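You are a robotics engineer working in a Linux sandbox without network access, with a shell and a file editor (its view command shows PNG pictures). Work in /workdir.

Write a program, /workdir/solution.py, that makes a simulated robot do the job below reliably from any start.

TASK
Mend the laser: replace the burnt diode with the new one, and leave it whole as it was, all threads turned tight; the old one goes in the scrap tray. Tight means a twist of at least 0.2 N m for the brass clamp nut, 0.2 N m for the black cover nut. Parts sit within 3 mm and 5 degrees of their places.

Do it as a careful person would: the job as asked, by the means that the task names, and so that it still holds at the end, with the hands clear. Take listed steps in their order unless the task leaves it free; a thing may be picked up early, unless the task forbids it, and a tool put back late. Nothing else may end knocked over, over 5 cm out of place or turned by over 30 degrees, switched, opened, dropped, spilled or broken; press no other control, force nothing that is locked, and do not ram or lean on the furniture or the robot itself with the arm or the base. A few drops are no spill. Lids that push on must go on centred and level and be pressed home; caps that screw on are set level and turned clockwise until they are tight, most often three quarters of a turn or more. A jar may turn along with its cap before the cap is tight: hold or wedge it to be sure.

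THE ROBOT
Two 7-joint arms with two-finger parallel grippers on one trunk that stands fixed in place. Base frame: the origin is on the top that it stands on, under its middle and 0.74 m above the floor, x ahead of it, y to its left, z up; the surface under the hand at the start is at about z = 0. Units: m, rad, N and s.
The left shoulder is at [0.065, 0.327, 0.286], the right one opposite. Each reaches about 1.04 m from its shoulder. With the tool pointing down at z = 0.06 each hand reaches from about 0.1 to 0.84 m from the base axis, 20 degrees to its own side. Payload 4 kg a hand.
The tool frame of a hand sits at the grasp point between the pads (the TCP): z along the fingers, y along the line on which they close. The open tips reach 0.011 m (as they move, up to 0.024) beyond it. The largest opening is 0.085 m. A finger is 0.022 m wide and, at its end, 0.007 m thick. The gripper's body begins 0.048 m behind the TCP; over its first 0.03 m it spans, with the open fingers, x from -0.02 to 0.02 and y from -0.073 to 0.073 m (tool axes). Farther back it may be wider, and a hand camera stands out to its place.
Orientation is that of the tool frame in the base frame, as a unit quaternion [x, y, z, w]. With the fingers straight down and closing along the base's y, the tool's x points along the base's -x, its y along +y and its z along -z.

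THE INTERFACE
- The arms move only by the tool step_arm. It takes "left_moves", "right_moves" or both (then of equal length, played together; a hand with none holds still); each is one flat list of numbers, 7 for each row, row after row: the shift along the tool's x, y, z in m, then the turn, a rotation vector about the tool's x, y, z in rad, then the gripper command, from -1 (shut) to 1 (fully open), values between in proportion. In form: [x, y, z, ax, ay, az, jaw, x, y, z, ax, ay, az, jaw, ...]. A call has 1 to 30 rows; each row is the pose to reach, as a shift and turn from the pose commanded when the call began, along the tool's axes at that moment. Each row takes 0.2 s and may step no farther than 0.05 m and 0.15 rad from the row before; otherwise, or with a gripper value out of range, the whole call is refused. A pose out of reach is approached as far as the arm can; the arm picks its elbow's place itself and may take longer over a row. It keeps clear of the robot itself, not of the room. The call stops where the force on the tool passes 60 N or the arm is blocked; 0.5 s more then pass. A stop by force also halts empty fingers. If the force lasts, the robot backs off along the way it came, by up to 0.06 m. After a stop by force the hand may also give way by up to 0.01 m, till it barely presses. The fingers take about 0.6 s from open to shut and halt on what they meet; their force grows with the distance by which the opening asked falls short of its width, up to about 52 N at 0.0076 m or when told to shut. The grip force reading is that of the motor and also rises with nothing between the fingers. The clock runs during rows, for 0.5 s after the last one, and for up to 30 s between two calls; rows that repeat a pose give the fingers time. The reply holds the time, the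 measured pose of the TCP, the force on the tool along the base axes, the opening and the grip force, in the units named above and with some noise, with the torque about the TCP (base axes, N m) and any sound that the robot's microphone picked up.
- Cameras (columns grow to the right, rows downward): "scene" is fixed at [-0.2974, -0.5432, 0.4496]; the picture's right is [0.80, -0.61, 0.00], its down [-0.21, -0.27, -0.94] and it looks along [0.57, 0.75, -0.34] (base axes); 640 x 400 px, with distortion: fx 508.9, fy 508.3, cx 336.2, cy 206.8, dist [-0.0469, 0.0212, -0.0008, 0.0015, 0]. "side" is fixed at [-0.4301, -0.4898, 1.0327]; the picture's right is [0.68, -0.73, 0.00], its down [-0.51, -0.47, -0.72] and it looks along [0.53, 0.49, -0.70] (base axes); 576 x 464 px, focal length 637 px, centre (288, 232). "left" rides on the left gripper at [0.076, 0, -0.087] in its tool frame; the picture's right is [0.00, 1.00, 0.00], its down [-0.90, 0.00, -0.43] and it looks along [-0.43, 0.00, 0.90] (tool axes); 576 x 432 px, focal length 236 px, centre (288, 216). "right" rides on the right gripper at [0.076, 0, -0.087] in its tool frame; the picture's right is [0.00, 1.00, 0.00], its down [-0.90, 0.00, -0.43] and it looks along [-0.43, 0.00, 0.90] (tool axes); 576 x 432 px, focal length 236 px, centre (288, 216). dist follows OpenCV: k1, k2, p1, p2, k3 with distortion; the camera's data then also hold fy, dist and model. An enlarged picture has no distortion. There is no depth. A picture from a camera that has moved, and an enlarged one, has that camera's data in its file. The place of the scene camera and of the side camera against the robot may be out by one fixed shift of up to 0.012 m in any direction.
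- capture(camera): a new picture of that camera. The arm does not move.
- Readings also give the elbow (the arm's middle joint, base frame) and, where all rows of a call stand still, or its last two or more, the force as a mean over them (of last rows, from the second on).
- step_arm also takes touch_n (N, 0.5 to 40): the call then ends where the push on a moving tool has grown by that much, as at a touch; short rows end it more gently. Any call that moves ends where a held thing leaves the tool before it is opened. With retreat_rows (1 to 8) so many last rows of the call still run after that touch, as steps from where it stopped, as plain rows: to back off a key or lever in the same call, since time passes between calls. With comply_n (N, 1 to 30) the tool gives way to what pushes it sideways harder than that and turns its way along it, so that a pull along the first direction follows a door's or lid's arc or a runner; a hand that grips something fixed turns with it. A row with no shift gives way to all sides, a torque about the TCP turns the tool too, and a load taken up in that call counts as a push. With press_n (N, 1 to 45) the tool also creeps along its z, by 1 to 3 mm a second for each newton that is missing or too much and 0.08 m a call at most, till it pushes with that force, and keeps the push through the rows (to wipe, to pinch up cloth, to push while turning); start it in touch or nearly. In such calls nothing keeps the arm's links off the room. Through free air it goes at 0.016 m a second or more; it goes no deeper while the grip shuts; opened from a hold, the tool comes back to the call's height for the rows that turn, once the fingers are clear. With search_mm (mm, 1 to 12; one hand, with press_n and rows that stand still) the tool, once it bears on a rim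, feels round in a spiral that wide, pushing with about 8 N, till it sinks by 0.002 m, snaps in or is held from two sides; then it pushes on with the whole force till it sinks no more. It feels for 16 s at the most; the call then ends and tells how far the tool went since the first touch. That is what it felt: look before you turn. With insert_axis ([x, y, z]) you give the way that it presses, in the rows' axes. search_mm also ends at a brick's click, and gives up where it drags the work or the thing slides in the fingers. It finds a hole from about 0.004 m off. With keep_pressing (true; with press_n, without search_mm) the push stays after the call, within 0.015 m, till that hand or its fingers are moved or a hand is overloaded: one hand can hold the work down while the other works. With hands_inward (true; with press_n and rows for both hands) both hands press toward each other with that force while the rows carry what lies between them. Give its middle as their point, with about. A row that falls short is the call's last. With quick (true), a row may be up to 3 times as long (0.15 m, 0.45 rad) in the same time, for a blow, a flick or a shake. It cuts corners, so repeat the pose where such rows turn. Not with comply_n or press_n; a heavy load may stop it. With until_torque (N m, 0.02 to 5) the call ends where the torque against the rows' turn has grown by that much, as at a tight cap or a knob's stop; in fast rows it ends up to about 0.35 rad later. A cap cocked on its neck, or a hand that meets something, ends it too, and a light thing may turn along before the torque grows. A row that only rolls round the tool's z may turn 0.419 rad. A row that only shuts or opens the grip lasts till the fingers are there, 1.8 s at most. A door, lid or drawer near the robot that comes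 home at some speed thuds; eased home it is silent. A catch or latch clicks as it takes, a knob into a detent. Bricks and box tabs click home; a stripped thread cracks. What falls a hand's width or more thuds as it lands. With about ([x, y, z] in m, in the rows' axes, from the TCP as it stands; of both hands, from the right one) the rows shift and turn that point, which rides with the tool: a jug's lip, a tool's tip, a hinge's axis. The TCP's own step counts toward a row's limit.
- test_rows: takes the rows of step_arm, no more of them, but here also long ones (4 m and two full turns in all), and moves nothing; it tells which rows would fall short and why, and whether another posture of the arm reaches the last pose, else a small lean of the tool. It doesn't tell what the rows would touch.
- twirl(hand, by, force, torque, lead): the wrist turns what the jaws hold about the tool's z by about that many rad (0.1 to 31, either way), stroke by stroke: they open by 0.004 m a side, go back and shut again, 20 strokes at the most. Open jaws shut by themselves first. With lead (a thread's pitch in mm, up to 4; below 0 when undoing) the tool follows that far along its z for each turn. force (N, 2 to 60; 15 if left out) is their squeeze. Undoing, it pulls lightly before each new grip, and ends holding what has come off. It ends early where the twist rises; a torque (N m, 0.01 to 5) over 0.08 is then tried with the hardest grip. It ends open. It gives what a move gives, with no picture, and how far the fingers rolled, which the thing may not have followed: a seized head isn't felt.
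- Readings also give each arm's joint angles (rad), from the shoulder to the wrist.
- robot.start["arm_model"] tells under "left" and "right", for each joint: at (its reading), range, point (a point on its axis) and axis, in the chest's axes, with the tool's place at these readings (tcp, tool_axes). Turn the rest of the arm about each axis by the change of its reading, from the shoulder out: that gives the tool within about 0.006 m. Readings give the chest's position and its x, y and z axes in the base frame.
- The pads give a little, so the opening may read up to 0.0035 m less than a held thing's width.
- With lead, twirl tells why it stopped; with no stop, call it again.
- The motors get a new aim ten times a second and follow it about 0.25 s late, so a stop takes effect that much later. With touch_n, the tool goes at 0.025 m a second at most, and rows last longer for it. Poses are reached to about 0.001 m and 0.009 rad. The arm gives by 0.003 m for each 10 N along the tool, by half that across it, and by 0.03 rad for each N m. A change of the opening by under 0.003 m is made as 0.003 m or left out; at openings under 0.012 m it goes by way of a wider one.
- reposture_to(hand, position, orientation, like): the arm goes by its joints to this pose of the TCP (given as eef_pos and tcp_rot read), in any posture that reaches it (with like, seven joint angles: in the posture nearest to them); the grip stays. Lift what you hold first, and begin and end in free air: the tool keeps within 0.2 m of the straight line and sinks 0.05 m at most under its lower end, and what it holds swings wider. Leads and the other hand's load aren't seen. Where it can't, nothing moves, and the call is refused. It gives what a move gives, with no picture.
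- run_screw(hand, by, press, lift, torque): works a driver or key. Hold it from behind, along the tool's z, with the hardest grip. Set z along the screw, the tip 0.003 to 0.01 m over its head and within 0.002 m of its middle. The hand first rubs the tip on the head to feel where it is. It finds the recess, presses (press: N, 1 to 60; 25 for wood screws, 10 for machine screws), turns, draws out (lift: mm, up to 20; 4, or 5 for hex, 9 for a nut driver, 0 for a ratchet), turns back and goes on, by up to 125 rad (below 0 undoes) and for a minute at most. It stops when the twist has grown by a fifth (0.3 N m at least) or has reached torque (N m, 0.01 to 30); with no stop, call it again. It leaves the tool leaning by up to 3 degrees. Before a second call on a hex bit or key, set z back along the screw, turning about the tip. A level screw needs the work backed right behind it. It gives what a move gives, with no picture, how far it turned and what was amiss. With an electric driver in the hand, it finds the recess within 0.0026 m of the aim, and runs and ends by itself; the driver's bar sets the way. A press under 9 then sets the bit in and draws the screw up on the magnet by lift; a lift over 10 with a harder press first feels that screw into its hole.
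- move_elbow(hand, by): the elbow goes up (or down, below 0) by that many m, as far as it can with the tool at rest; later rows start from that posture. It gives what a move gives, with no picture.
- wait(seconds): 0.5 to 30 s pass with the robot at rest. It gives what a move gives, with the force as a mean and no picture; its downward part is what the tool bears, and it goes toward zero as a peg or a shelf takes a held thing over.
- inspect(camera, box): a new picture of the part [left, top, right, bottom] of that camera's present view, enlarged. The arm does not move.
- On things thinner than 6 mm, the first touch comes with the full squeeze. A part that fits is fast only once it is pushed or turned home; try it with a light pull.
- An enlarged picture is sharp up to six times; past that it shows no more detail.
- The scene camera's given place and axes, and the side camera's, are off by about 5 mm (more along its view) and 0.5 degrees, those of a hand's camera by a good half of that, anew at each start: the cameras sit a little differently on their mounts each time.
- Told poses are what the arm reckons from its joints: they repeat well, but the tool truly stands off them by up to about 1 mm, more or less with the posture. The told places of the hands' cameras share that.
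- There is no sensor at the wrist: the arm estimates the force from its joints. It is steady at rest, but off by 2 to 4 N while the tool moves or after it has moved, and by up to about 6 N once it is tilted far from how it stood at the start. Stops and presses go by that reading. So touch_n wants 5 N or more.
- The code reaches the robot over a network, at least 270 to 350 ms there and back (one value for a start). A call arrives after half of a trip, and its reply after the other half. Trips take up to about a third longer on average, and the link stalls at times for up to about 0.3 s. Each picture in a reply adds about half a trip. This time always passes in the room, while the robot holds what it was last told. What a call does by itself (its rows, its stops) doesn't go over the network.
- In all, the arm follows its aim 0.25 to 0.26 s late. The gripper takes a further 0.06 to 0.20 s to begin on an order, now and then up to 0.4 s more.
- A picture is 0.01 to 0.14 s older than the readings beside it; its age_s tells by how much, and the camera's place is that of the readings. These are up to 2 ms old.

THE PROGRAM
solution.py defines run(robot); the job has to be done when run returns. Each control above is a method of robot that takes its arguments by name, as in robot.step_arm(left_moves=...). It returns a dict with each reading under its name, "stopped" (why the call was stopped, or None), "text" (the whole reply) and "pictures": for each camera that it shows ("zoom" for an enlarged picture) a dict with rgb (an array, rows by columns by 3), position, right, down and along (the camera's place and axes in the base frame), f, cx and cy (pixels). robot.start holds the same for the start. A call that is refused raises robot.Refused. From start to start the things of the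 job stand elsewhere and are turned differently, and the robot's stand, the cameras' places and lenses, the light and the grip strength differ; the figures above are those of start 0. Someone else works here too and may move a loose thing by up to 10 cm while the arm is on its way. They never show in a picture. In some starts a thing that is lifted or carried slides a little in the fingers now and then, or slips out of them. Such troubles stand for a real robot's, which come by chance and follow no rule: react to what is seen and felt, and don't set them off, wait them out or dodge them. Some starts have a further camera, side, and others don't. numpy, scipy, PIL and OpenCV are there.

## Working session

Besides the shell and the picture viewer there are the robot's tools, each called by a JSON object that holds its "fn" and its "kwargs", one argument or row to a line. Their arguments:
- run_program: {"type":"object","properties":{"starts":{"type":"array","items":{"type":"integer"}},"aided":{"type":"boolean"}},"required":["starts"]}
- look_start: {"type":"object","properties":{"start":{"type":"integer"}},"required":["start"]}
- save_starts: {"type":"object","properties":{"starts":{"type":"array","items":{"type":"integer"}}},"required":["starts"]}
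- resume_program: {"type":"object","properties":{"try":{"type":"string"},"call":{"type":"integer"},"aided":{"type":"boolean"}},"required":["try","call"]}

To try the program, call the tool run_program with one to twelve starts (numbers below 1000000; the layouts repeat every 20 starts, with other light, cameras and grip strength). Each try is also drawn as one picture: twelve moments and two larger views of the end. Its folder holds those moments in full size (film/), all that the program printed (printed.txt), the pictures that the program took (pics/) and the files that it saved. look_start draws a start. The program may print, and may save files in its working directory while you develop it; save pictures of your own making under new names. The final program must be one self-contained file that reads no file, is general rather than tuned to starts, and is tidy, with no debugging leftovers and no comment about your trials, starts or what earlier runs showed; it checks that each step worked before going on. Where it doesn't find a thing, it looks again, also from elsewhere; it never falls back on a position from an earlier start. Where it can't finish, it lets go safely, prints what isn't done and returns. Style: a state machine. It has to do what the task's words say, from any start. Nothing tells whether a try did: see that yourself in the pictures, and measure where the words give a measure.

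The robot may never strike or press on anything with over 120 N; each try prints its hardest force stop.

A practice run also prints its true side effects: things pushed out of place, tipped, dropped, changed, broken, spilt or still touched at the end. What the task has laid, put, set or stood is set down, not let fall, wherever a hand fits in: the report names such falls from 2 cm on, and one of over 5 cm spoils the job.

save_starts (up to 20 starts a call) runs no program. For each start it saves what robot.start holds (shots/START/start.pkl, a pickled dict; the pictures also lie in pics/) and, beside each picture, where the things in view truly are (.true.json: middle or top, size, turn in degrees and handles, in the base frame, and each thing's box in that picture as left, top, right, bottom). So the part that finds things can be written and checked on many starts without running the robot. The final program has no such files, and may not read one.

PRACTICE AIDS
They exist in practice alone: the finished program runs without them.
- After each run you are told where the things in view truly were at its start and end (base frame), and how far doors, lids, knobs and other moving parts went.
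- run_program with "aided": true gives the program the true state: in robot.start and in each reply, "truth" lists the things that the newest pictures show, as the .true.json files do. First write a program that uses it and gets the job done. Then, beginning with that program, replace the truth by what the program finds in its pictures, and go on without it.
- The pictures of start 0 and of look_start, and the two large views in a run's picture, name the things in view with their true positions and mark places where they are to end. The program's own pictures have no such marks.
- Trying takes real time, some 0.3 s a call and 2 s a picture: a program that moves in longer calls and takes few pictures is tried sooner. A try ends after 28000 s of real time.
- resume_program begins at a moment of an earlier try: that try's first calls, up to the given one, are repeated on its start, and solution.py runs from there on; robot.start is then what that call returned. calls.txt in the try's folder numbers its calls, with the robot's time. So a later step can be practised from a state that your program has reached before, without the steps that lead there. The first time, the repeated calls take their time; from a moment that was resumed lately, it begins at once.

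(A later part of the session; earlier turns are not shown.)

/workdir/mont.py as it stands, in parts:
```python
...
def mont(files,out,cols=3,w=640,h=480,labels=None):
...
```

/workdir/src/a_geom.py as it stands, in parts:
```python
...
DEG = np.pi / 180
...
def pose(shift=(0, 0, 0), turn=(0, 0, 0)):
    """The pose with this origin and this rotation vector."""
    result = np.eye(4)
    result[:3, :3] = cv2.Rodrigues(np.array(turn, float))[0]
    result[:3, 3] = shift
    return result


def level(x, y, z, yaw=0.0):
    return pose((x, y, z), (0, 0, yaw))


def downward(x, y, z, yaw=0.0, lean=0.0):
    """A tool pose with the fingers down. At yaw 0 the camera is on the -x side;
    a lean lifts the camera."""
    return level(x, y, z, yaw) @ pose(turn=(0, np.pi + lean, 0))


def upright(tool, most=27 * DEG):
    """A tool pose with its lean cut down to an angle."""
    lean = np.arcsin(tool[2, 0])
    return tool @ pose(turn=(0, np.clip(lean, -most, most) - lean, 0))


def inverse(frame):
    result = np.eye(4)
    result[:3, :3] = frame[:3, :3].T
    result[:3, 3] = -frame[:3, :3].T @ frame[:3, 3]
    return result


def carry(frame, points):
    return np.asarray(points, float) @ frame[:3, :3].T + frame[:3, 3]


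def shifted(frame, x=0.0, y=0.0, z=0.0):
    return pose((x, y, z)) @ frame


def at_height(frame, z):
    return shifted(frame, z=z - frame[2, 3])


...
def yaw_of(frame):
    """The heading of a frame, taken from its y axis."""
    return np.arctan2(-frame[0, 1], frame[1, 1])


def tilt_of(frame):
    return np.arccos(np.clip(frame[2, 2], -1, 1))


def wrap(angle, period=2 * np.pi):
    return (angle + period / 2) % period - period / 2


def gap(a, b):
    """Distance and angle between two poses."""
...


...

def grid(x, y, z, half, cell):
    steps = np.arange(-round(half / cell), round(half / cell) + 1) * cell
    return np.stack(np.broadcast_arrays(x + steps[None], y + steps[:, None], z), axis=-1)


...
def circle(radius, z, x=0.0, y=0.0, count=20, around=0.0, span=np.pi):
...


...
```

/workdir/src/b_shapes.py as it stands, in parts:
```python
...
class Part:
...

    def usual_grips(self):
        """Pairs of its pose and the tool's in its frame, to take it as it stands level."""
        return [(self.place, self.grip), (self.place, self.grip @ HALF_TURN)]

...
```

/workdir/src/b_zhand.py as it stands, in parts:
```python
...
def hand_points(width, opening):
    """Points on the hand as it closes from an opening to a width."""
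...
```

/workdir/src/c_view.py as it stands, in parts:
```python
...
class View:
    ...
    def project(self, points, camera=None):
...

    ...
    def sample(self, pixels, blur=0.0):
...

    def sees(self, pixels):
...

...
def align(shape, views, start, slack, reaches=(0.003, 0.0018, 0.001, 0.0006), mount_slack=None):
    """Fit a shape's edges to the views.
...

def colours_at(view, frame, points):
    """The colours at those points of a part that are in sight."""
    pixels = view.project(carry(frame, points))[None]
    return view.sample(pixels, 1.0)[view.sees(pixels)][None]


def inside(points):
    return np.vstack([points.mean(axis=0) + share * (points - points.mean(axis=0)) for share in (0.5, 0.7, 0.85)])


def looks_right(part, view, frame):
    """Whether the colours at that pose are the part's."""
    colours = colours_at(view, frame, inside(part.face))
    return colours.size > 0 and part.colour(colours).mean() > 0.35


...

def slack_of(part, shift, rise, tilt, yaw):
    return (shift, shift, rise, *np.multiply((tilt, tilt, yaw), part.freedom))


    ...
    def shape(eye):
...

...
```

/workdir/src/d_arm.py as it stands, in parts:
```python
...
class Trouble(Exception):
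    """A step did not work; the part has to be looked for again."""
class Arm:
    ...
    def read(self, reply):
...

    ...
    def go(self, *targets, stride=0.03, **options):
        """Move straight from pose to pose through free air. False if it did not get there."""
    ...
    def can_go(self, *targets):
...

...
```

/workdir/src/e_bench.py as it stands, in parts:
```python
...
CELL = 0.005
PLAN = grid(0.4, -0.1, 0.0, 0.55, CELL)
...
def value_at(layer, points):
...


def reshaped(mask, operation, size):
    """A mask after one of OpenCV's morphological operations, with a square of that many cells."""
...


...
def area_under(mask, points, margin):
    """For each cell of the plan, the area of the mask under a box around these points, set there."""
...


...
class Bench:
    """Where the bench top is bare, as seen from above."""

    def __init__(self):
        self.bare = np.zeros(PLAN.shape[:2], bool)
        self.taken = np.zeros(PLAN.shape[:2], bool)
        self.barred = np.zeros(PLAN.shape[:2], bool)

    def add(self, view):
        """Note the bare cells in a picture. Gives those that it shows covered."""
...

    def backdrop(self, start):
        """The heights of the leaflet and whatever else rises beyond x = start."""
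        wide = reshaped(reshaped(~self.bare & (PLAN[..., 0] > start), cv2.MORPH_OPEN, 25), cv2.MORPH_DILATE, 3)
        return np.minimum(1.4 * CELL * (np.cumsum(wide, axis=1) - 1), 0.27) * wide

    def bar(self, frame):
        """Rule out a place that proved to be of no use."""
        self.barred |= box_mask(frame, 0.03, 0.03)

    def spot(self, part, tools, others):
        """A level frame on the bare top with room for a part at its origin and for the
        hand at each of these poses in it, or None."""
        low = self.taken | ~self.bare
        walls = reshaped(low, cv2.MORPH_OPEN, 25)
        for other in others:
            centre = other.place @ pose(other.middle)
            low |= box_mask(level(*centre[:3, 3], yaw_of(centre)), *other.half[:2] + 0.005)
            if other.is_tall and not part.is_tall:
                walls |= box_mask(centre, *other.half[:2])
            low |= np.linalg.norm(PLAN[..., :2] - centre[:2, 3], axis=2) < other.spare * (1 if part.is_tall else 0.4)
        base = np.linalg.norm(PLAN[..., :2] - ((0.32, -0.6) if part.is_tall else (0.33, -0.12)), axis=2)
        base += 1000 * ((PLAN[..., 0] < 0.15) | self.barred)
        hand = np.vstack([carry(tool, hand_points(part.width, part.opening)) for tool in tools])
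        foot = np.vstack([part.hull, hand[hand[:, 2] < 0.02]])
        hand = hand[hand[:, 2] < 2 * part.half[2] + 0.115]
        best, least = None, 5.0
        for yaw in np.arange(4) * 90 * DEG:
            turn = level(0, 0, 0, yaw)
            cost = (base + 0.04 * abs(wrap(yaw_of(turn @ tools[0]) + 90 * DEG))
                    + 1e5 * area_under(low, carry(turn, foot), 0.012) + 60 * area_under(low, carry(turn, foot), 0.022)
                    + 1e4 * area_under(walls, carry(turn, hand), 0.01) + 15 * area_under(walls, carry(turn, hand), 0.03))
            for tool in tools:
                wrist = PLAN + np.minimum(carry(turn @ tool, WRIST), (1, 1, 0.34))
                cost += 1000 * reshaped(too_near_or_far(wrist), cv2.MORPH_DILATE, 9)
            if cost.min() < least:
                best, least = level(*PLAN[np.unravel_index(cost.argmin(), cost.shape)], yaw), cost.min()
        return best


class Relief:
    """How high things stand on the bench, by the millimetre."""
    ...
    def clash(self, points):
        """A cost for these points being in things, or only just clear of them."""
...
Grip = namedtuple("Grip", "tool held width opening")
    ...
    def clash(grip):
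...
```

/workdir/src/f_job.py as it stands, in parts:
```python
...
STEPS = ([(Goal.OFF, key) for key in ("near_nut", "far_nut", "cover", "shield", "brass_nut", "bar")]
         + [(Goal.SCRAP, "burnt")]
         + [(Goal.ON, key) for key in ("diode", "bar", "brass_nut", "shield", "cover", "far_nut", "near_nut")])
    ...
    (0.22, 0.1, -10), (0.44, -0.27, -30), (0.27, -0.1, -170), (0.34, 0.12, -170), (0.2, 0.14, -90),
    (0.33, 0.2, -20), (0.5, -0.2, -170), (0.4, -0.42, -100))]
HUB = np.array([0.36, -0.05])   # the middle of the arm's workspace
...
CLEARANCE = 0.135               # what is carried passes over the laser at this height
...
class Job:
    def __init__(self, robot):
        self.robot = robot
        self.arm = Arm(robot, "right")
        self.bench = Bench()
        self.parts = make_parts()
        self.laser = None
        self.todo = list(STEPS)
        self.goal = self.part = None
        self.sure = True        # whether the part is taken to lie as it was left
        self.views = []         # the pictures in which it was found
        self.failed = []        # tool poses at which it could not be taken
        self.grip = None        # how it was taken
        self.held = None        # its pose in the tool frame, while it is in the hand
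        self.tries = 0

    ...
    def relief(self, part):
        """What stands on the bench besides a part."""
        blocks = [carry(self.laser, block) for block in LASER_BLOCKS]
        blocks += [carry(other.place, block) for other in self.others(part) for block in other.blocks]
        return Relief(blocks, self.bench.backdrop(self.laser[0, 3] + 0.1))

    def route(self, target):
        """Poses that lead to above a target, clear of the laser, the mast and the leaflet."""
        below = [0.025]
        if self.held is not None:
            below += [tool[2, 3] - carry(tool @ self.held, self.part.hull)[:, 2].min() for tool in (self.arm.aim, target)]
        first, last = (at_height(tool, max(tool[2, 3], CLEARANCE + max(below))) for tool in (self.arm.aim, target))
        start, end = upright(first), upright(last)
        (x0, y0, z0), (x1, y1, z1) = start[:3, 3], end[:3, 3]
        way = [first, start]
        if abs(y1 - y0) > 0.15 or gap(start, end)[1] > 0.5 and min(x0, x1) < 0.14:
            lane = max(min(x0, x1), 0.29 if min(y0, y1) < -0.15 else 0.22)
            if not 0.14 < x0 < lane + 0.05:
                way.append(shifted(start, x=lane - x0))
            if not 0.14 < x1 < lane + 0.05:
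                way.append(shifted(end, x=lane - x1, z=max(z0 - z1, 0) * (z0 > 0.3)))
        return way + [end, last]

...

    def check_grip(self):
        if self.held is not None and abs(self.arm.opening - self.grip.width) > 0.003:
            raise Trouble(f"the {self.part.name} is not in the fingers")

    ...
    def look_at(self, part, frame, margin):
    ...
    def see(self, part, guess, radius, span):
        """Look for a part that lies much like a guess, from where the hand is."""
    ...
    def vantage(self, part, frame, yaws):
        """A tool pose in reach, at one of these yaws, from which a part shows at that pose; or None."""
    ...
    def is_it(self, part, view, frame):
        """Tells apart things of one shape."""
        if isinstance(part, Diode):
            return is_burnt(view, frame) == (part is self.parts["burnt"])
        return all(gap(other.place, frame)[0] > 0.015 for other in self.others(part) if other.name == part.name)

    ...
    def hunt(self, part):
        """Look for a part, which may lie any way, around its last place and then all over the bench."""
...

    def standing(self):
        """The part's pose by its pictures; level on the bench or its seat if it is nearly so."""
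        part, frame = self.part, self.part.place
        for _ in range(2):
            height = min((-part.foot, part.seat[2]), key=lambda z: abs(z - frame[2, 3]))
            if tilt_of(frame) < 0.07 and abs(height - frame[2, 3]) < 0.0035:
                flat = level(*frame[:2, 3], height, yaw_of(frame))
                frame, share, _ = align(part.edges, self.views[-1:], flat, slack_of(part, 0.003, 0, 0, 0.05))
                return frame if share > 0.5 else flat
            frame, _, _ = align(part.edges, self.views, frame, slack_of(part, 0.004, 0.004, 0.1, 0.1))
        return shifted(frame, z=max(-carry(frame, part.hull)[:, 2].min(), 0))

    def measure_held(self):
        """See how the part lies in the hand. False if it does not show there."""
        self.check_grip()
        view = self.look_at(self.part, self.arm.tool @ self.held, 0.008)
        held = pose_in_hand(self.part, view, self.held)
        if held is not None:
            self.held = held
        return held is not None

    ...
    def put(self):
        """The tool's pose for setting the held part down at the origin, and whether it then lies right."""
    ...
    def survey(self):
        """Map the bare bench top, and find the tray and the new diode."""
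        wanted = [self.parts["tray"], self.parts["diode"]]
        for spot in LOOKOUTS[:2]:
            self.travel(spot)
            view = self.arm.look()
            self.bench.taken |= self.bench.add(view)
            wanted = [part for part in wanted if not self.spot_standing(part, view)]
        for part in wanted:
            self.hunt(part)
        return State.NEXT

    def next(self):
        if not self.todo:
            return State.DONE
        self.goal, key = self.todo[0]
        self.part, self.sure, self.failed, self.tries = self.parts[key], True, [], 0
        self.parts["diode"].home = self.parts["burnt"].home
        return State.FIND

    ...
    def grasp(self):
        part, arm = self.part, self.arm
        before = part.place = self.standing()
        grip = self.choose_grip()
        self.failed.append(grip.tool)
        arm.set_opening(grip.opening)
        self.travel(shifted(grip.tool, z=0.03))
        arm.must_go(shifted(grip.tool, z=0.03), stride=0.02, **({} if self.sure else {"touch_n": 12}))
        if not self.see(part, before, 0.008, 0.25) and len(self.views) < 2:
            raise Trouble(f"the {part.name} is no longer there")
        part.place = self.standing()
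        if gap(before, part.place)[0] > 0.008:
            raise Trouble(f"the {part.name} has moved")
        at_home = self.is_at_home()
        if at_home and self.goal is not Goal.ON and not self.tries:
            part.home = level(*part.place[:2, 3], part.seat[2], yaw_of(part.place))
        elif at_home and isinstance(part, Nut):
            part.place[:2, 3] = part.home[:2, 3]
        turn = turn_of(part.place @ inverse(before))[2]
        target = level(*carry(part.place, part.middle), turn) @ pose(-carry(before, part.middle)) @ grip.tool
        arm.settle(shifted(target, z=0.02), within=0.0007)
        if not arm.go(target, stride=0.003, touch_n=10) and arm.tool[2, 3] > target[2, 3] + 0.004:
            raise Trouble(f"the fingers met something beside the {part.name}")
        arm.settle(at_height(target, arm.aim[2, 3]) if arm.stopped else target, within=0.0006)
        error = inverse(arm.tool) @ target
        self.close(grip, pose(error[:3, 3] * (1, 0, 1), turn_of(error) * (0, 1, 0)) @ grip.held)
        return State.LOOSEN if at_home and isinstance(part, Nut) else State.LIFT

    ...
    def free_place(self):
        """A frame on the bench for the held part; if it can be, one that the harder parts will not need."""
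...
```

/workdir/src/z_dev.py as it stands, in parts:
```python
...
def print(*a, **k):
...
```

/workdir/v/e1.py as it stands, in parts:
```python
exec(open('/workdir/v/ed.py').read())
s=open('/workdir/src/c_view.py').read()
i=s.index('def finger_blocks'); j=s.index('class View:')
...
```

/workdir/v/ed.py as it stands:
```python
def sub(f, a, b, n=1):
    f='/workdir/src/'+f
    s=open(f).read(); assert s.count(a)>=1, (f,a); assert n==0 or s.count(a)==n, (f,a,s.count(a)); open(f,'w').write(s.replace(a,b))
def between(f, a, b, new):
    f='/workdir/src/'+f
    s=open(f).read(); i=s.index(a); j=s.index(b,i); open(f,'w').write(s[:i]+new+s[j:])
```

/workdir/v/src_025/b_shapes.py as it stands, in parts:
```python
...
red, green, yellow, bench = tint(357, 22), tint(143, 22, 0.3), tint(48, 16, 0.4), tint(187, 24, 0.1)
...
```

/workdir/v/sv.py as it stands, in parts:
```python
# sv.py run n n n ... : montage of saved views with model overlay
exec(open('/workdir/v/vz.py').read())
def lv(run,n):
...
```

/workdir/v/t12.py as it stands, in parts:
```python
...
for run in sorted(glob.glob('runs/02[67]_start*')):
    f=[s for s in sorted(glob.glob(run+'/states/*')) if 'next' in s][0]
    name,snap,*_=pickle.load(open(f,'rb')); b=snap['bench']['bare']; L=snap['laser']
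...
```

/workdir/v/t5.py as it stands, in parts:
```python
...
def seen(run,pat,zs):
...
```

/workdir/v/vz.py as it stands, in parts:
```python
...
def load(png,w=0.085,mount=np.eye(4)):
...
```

View /workdir/v/b.jpg

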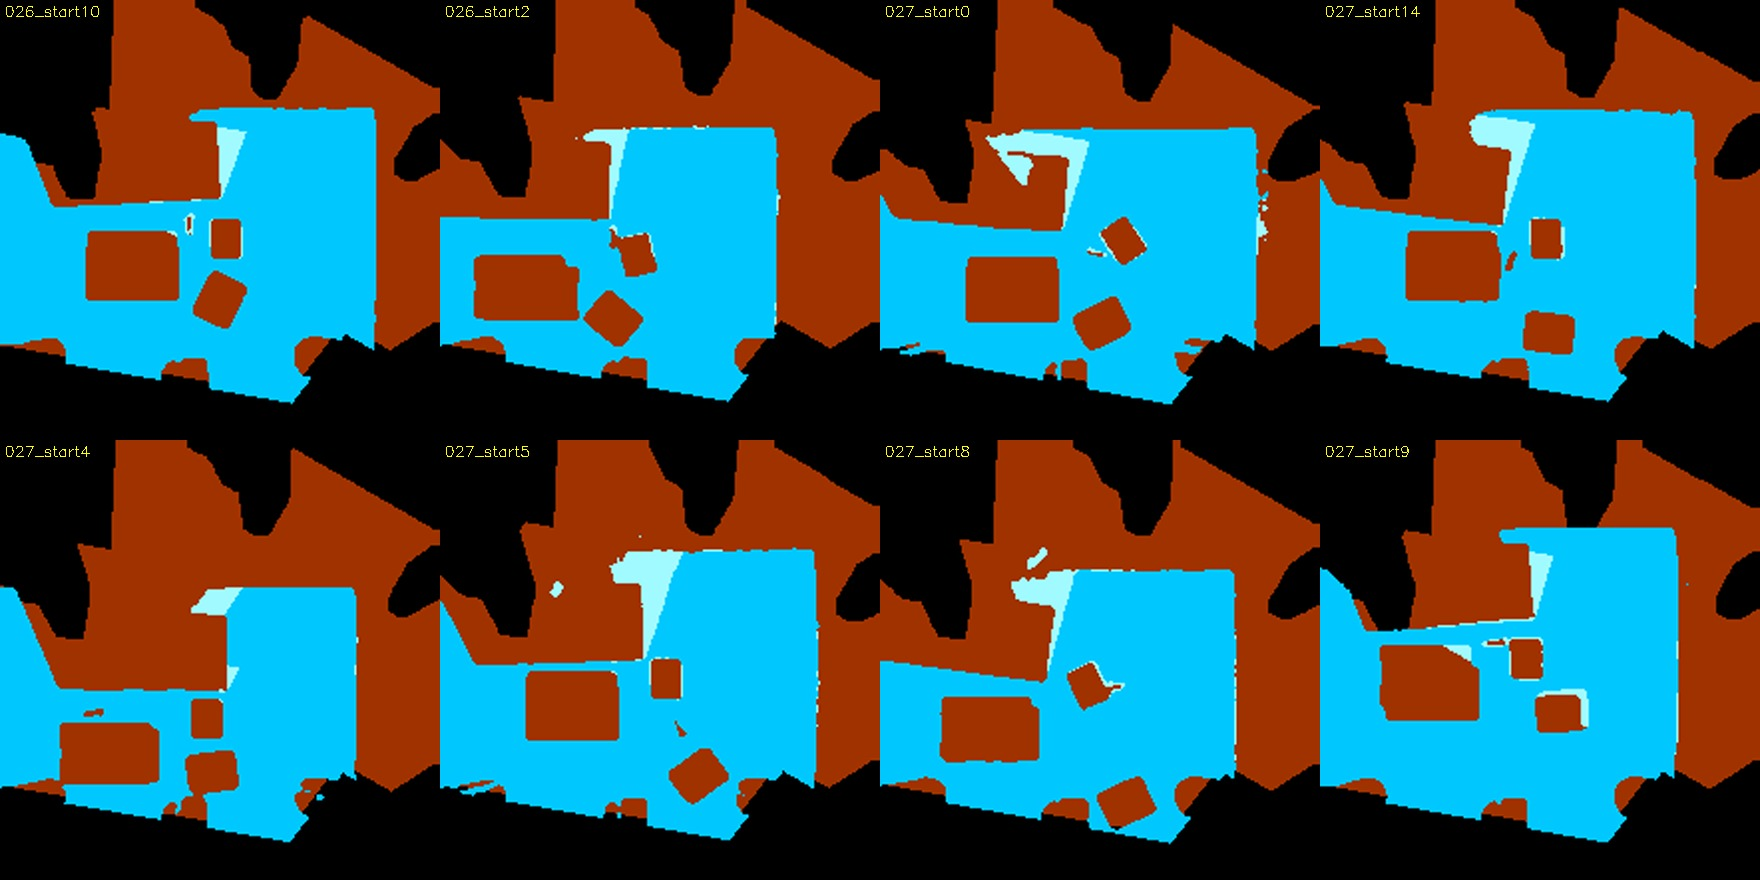

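View /workdir/v/a.jpg

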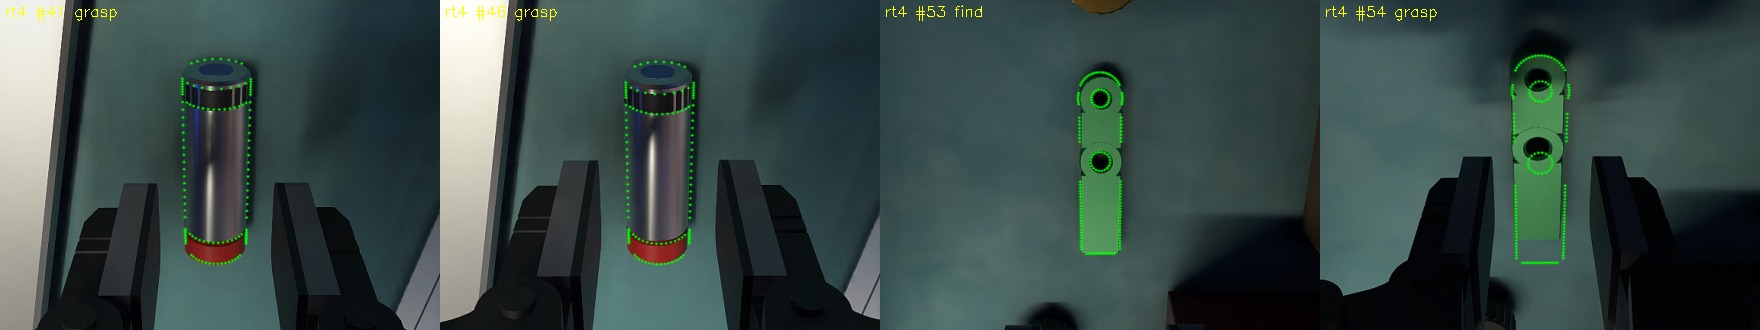

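```bash
cd /workdir; cat > /tmp/e.py <<'EOF'
exec(open('/workdir/v/ed.py').read())
f='b_shapes.py'
sub(f,'''    def usual_grips(self):
        """Pairs of''','''    def patch(self, eye):
        """Points that show its colour from a point in its frame."""
        return inside(self.face)

    def usual_grips(self):
        """Pairs of''')
sub(f,'''    def usual_grips(self):
        return [(self.place, self.grip)]
''','''    def patch(self, eye, ys=(0.0198, 0.0215, 0.0232)):
        x, y, _ = carry(inverse(self.along), eye)
        return carry(self.along, np.vstack([circle(0.0078, z, count=5, around=np.arctan2(y, x), span=0.6) for z in ys])[:, :3])

    def usual_grips(self):
        return [(self.place, self.grip)]
''')
sub('a_geom.py','''def grid(x, y, z''','''def inside(points):
    return np.vstack([points.mean(axis=0) + share * (points - points.mean(axis=0)) for share in (0.5, 0.7, 0.85)])


def grid(x, y, z''')
f='c_view.py'
between(f,"def colours_at(","def slack_of",'''def colours_at(part, view, frame, *options):
    """The colours of a part's patch, as far as it is in sight."""
    pixels = view.project(carry(frame, part.patch(carry(inverse(frame), view.eye), *options)))[None]
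    return view.sample(pixels, 1.0)[view.sees(pixels)][None]


def shows_colour(part, view, frame, colour):
    """Whether a picture has that colour where a part would be at that pose."""
    colours = colours_at(part, view, frame)
    return colours.size > 0 and colour(colours).mean() > 0.35


def is_burnt(diode, view, frame):
    """Whether the diode at that pose has the brown body of the burnt one."""
    body = colours_at(diode, view, frame, np.linspace(-0.016, 0.014, 8))
    if not body.size:
        return None
    body_red, _, body_blue = np.median(body[0], axis=0)
    return bool(body_blue < 0.83 * body_red)


''')
sub(f,"looks_right(part, view, frame)","shows_colour(part, view, frame, part.colour)",2)
f='e_bench.py'
between(f,"    def backdrop(self, start):","    def bar(self",'''    def raise_backdrop(self, start):
        """Work out the heights of the leaflet, which leans back beyond x = start, and of the wall."""
        top = reshaped(self.bare, cv2.MORPH_OPEN, 5)
        rows = top.any(axis=1)
        back = np.percentile(np.where(top, PLAN[..., 0], 0).max(axis=1)[rows], 90)
        leaflet = reshaped(reshaped(~self.bare & (PLAN[..., 0] > start), cv2.MORPH_OPEN, 25), cv2.MORPH_DILATE, 3)
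        leaflet &= reshaped(np.broadcast_to(rows[:, None], top.shape), cv2.MORPH_ERODE, 7)
        slope = cv2.dilate(1.4 * CELL * (np.cumsum(leaflet, axis=1) - 1), np.ones((13, 1), np.uint8))
        self.backdrop = np.where(PLAN[..., 0] > back, 1.0, np.clip(slope, 0, 0.27) * leaflet)

    def brushes(self, points):
        """How many of these points are in the backdrop, and how many are close to it."""
        near = cv2.dilate(self.backdrop, np.ones((7, 7), np.uint8))
        return tuple(np.count_nonzero(value_at(layer, points) > points[..., 2]) for layer in (self.backdrop, near))

''')
sub(f,'''        self.barred = np.zeros(PLAN.shape[:2], bool)
''','''        self.barred = np.zeros(PLAN.shape[:2], bool)
        self.backdrop = np.zeros(PLAN.shape[:2])
''')
sub(f,'''"""Where the bench top is bare, as seen from above."""''','''"""Where the bench top is bare, as seen from above, and what rises behind it."""''')
between(f,"        hand = hand[hand[:, 2] < 2 * part.half[2] + 0.115]","            for tool in tools:\n                wrist",'''        zones = ((low, foot, 0.012, 1e5), (low, foot, 0.022, 60), (self.backdrop > 0.15, hand, 0.012, 1e4))
        hand = hand[hand[:, 2] < 2 * part.half[2] + 0.115]
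        zones += ((walls, hand, 0.01, 1e4), (walls, hand, 0.03, 15))
        best, least = None, 5.0
        for yaw in np.arange(4) * 90 * DEG:
            turn = level(0, 0, 0, yaw)
            cost = base + 0.04 * abs(wrap(yaw_of(turn @ tools[0]) + 90 * DEG))
            for mask, points, margin, weight in zones:
                cost += weight * area_under(mask, carry(turn, points), margin)
''')
f='f_job.py'
sub(f,"(0.5, -0.2, -170)","(0.44, -0.2, -170)")
sub(f,"return Relief(blocks, self.bench.backdrop(self.laser[0, 3] + 0.1))","return Relief(blocks, self.bench.backdrop)")
between(f,"    def route(self, target):","    def check_grip(self):",'''    def routes(self, target):
        """Ways to above a target that clear the laser and the mast, the most direct first."""
        below = [0.025]
        if self.held is not None:
            below += [tool[2, 3] - carry(tool @ self.held, self.part.hull)[:, 2].min() for tool in (self.arm.aim, target)]
        first, last = (at_height(tool, max(tool[2, 3], CLEARANCE + max(below))) for tool in (self.arm.aim, target))
        start, end = upright(first), upright(last)
        (x0, y0, z0), (x1, y1, z1) = start[:3, 3], end[:3, 3]
        if abs(y1 - y0) < 0.15 and (gap(start, end)[1] < 0.5 or min(x0, x1) > 0.14):
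            yield [first, start, end, last]
        inner = 0.29 if min(y0, y1) < -0.15 else 0.22
        for lane, slack in ((max(min(x0, x1), inner), 0.05), (max(min(x0, x1) - 0.08, inner), 0.0), (inner, 0.0)):
            way = [shifted(tool, x=lane - x, z=rise) for tool, x, rise in ((start, x0, 0), (end, x1, max(z0 - z1, 0) * (z0 > 0.3)))
                   if not 0.14 < x < lane + slack]
            yield [first, start, *way, end, last]
        yield [first, *(at_height(tool, max(tool[2, 3], 0.3 + max(below))) for tool in (start, *way, end)), last]

    def route(self, target):
        """The way to above a target that keeps best off the leaflet and the wall; None if all touch them."""
        points = hand_points(0.05, 0.06)
        if self.held is not None:
            points = np.vstack([points, carry(self.held, self.part.hull)])
        rated = []
        for way in self.routes(target):
            path = self.arm.path(way, 0.02, 0.15)
            swept = np.array([carry(tool, points) for tool in path[len(self.arm.path(way[:1], 0.02, 0.15)) - 1:]])
            rated.append((self.bench.brushes(swept), way))
            if rated[-1][0] == (0, 0):
                break
        (touches, _), way = min(rated, key=lambda pair: (pair[0][0], pair[0][1] > 0))
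        return way if touches <= len(path) * self.bench.brushes(swept[0])[0] else None

    def can_reach(self, target):
        if any(gap(target, other)[0] < 0.03 and gap(target, other)[1] < 0.5 for other in self.blocked):
            return False
        way = self.route(target)
        return way is not None and self.arm.can_go(*way, target)

    def travel(self, target):
        way = self.route(target)
        if way is None or not self.arm.go(*way):
            self.blocked.append(target)
            raise Trouble(self.arm.stopped or "the way is not free")
        self.check_grip()

''')
sub(f,'''        self.grip = None        # how it was taken
''','''        self.blocked = []       # tool poses that the arm did not get to
        self.grip = None        # how it was taken
''')
sub(f,"self.part, self.sure, self.failed, self.tries = self.parts[key], True, [], 0","self.part, self.sure, self.tries = self.parts[key], True, 0\n        self.failed, self.blocked = [], []")
sub(f,"return is_burnt(view, frame) == (part is","return is_burnt(part, view, frame) == (part is")
sub(f,'''            self.bench.taken |= self.bench.add(view)
            wanted =''','''            self.bench.taken |= self.bench.add(view)
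            self.bench.raise_backdrop(self.laser[0, 3] + 0.1)
            wanted =''')
between(f,"    def standing(self):","    def measure_held",'''    def standing(self):
        """The part's pose by its pictures; level on the bench or its seat if it is nearly so.
        One picture alone tells little of how far away it is."""
        part, frame, view = self.part, self.part.place, self.views[-1]
        most_tilt, most_rise = (0.07, 0.0035) if len(self.views) > 1 else (0.14, 0.012)
        for _ in range(2):
            height = min((-part.foot, part.seat[2]), key=lambda z: abs(z - frame[2, 3]))
            if tilt_of(frame) < most_tilt and abs(height - frame[2, 3]) < most_rise:
                sight = carry(frame, part.face.mean(axis=0)) - view.eye
                flat = level(*frame[:3, 3] + sight * (height - frame[2, 3]) / sight[2], yaw_of(frame))
                frame, share, _ = align(part.edges, [view], flat, slack_of(part, 0.003, 0, 0, 0.05))
                return frame if share > 0.5 else flat
            frame, _, _ = align(part.edges, self.views, frame, slack_of(part, 0.004, 0.004, 0.1, 0.1))
        return shifted(frame, z=max(-carry(frame, part.hull)[:, 2].min(), 0))

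''')
sub(f,'''        if not self.see(part, before, 0.008, 0.25) and len(self.views) < 2:
            raise''','''        if not self.see(part, before, 0.008, 0.25) and (
                len(self.views) < 2 or shows_colour(part, self.look_at(part, before, 0.008), before, teal)):
            raise''')
EOF
python3 /tmp/e.py; grep -n "arm.go(\*self.route\|looks_right\|self.route(" src/*.py; ./build.sh dev
```

```text
src/f_job.py:87:        way = self.route(target)
src/f_job.py:91:        way = self.route(target)
src/f_job.py:331:            if self.arm.go(*self.route(spot)) and self.spot_standing(cover, self.arm.look()):
1856 solution.py
```

```bash
cd /workdir; cat > /tmp/e.py <<'EOF'
exec(open('/workdir/v/ed.py').read())
f='e_bench.py'
between(f,"    def brushes(self, points):","    def bar(self",'''    def brushes(self, points, poses):
        """The most of these points that are in the backdrop at any of the poses, and that are close to it."""
        swept = np.array([carry(frame, points) for frame in poses])
        return tuple((value_at(layer, swept) > swept[..., 2]).sum(axis=1).max()
                     for layer in (self.backdrop, cv2.dilate(self.backdrop, np.ones((7, 7), np.uint8))))

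''')
f='f_job.py'
between(f,"        rated = []\n        for way in self.routes","    def can_reach",'''        rated = [(self.bench.brushes(points, self.arm.path(way, 0.02, 0.15)), way) for way in self.routes(target)]
        (touches, _), way = min(rated, key=lambda pair: pair[0])
        return way if touches <= self.bench.brushes(points, [self.arm.aim])[0] else None

''')
sub(f,'''            self.bench.raise_backdrop(self.laser[0, 3] + 0.1)
''','')
sub(f,'''        for part in wanted:
            self.hunt(part)''','''        self.bench.raise_backdrop(self.laser[0, 3] + 0.1)
        for part in wanted:
            self.hunt(part)''')
EOF
python3 /tmp/e.py; ./build.sh dev
cat > v/t13.py <<'EOF'
# offline packing test with a fake arm
exec(open('/workdir/v/vz.py').read())
import time
class R:
    class Refused(Exception): pass
    start=pickle.load(open('/workdir/shots/0/start.pkl','rb'))
ims=[];labs=[];seen=set()
for run in sorted(glob.glob(sys.argv[1] if len(sys.argv)>1 else 'runs/02[0-9]_start*'),reverse=True):
    s=int(run.split('start')[1])%20
    fs=[x for x in sorted(glob.glob(run+'/states/*')) if 'next' in x]
    if s in seen or not fs: continue
    name,snap,*_=pickle.load(open(fs[0],'rb'))
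    if 'bench' not in snap or np.shape(snap['bench'].get('bare'))!=PLAN.shape[:2] or 'diode' not in snap['parts']: continue
    seen.add(s); j=Job(R); j.laser=snap['laser']
    for k in ('bare','taken'): setattr(j.bench,k,snap['bench'][k])
    for k,(h,p) in snap['parts'].items(): j.parts[k].home,j.parts[k].place=h,p
    j.bench.raise_backdrop(j.laser[0,3]+0.1); out=[]; t=time.time()
    im=np.dstack([j.bench.bare*90+np.minimum(j.bench.backdrop,.3)*500,j.bench.bare*90,j.bench.bare*90]).astype(np.uint8); im=cv2.resize(im,None,fx=4,fy=4,interpolation=0)
    def px(P): return np.round(((P[:,:2]-PLAN[0,0,:2])/CELL+.5)*4).astype(np.int32)
    j.arm.can_go=lambda *a:True
    for goal,k in STEPS[:6]+[STEPS[7]]:
        p=j.part=j.parts[k]; j.goal=goal; j.todo=STEPS[STEPS.index((goal,k)):]
        j.held=inverse(p.grip); j.grip=Grip(None,j.held,p.width,p.opening); j.arm.aim=shifted(j.laser@pose(p.seat)@p.grip,z=0.03); j.arm.wrist=0
        for tries in range(20):
            fr=j.free_place()
            if fr is None: break
            tg=fr@j.put()[0]; hand=carry(shifted(tg,z=0.002),hand_points(p.width,p.opening))
            if j.relief(p).clash(hand)<1 and j.can_reach(tg): break
            j.bench.bar(fr)
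        if fr is None: out.append(k+':NONE'); continue
        w=j.route(tg); ri=[i for i,x in enumerate(j.routes(tg)) if len(x)==len(w) and np.allclose(x,w)][0]
        p.place=tg@j.held; out.append(f"{k[:3]}({fr[0,3]:.2f},{fr[1,3]:.2f},{yaw_of(tg)/DEG:.0f},t{tries},r{ri}{'H' if max(x[2,3] for x in w)>.3 else ''})")
        cv2.polylines(im,[cv2.convexHull(px(carry(p.place,p.hull)))],True,(0,255,255),2)
    j.held=None; bad=[]
    for k,p in j.parts.items():
        if k in('tray','burnt'): continue
        j.part=p; j.arm.aim=shifted(j.laser,z=0.1)@downward(0,0,0,-90*DEG)
        us=[pl@g for pl,g in p.usual_grips()]; rel=j.relief(p)
        ok=[rel.clash(carry(u,hand_points(p.width,p.opening)))==0 and j.can_reach(u) for u in us]
        if not any(ok) or j.vantage(p,p.place,[yaw_of(u) for u in us]) is None: bad.append(k)
    print(s,f'L{j.laser[0,3]:.2f},{j.laser[1,3]:.2f}',*out,'BAD' if bad else '',*bad,f'{time.time()-t:.0f}s')
    ims.append(np.ascontiguousarray(im.transpose(1,0,2)[::-1,::-1][130:750,60:780])); labs.append(str(s))
mont(ims,'/workdir/v/a.jpg',5,380,327,labs)
EOF
python3 v/t13.py
```

```text
1851 solution.py
9 L0.31,0.17 nea(0.43,-0.20,-90,t0,r0) far(0.17,-0.08,-90,t0,r0) cov(0.40,-0.34,-90,t0,r0) shi(0.54,-0.35,-105,t0,r0) bra(0.42,-0.15,-90,t0,r0) bar(0.37,-0.17,-90,t0,r0) dio(0.31,-0.04,-90,t0,r0)  7s
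8 L0.21,0.17 nea(0.40,-0.18,-90,t0,r0) far(0.41,-0.13,-90,t0,r0) cov(0.44,-0.33,-90,t0,r0) shi(0.50,-0.16,-105,t0,r0) bra(0.31,-0.21,-90,t0,r0) bar(0.25,-0.14,-90,t0,r0) dio(0.27,-0.01,-90,t0,r0) BAD near_nut 5s
5 L0.26,0.12 nea(0.39,-0.26,-90,t0,r0) far(0.38,-0.20,-0,t0,r0) cov(0.33,-0.39,-90,t0,r0) shi(0.46,-0.40,-105,t0,r0) bra(0.46,-0.25,-90,t0,r0) bar(0.32,-0.22,-90,t0,r0) dio(0.45,-0.17,-90,t0,r0)  6s
4 L0.16,0.17 nea(0.31,-0.20,-0,t0,r0) far(0.36,-0.20,-0,t0,r0) cov(0.33,-0.33,-90,t0,r0) shi(0.46,-0.35,-105,t0,r0) bra(0.51,-0.22,-0,t0,r0) bar(0.44,-0.22,180,t0,r0) dio(0.22,-0.15,-0,t0,r0)  10s
14 L0.26,0.12 nea(0.40,-0.20,-90,t0,r0) far(0.33,-0.26,-90,t0,r0) cov(0.33,-0.39,-90,t0,r0) shi(0.46,-0.40,-105,t0,r0) bra(0.33,-0.20,-90,t0,r0) bar(0.26,-0.14,-90,t0,r0) dio(0.45,-0.13,-90,t0,r0)  9s
0 L0.21,0.12 nea(0.33,-0.26,-90,t0,r0) far(0.48,-0.24,-90,t0,r0) cov(0.33,-0.39,-90,t0,r0) shi(0.46,-0.41,-105,t0,r0) bra(0.25,-0.12,-0,t0,r0) bar(0.42,-0.23,-90,t0,r0) dio(0.45,-0.12,-90,t0,r0)  11s
2 L0.21,0.22 nea(0.40,-0.15,-90,t0,r0) far(0.22,-0.11,-90,t0,r0) cov(0.33,-0.29,-90,t0,r0) shi(0.46,-0.31,-105,t0,r0) bra(0.28,-0.12,-90,t0,r0) bar(0.34,-0.14,-90,t0,r0) dio(0.41,-0.07,-90,t0,r0)  7s
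10 L0.26,0.12 nea(0.39,-0.26,-90,t0,r0) far(0.46,-0.27,-90,t0,r0) cov(0.33,-0.39,-90,t0,r0) shi(0.46,-0.40,-105,t0,r0) bra(0.38,-0.20,-0,t0,r0) bar(0.32,-0.22,-90,t0,r0) dio(0.44,-0.18,-90,t0,r0)  7s
7 L0.21,0.22 nea(0.35,-0.17,90,t0,r0) far(0.24,-0.12,-90,t0,r0) cov(0.33,-0.29,-90,t0,r0) shi(0.46,-0.30,-105,t0,r0) bra(0.30,-0.11,-90,t0,r0) bar:NONE dio(0.16,-0.15,-0,t0,r0) BAD bar 7s
6 L0.16,0.12 nea(0.36,-0.24,-90,t0,r0) far(0.43,-0.25,-90,t0,r0) cov(0.33,-0.39,-90,t0,r0) shi(0.46,-0.40,-105,t0,r0) bra(0.42,-0.20,-90,t0,r0) bar(0.30,-0.21,-90,t0,r0) dio(0.35,-0.12,-90,t0,r0)  9s
3 L0.16,0.17 nea(0.42,-0.12,-90,t0,r0) far(0.35,-0.20,-90,t0,r0) cov(0.33,-0.33,-90,t0,r0) shi(0.46,-0.34,-105,t0,r0) bra(0.35,-0.07,-90,t0,r0) bar(0.29,-0.17,-90,t0,r0) dio(0.35,-0.12,-90,t0,r0)  9s
13 L0.21,0.17 nea(0.45,-0.15,-90,t0,r0) far(0.45,-0.21,-90,t0,r0) cov(0.40,-0.34,-90,t0,r0) shi(0.53,-0.35,-105,t0,r0) bra(0.33,-0.17,-90,t0,r0) bar(0.39,-0.15,-90,t0,r0) dio(0.33,-0.11,-90,t0,r0)  7s
12 L0.31,0.17 nea(0.42,-0.15,-90,t0,r0) far(0.23,-0.12,-90,t0,r0) cov(0.44,-0.33,-90,t0,r0) shi(0.57,-0.35,-105,t0,r0) bra(0.30,-0.12,-90,t0,r0) bar(0.36,-0.17,-90,t0,r0) dio(0.31,-0.06,-90,t0,r0)  8s
11 L0.31,0.17 nea(0.39,-0.20,-90,t0,r0) far(0.45,-0.15,-90,t0,r0) cov(0.33,-0.33,-90,t0,r0) shi(0.46,-0.35,-105,t0,r0) bra(0.39,-0.15,-90,t0,r0) bar(0.33,-0.16,-90,t0,r0) dio(0.31,-0.07,-90,t0,r0)  7s
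1 L0.21,0.17 nea(0.34,-0.14,-90,t0,r0) far(0.49,-0.07,-90,t0,r0) cov(0.44,-0.33,-90,t0,r0) shi(0.43,-0.16,-105,t0,r0) bra(0.21,-0.10,-90,t0,r0) bar(0.43,-0.04,-90,t0,r0) dio(0.21,-0.04,-0,t0,r0)  7s
```

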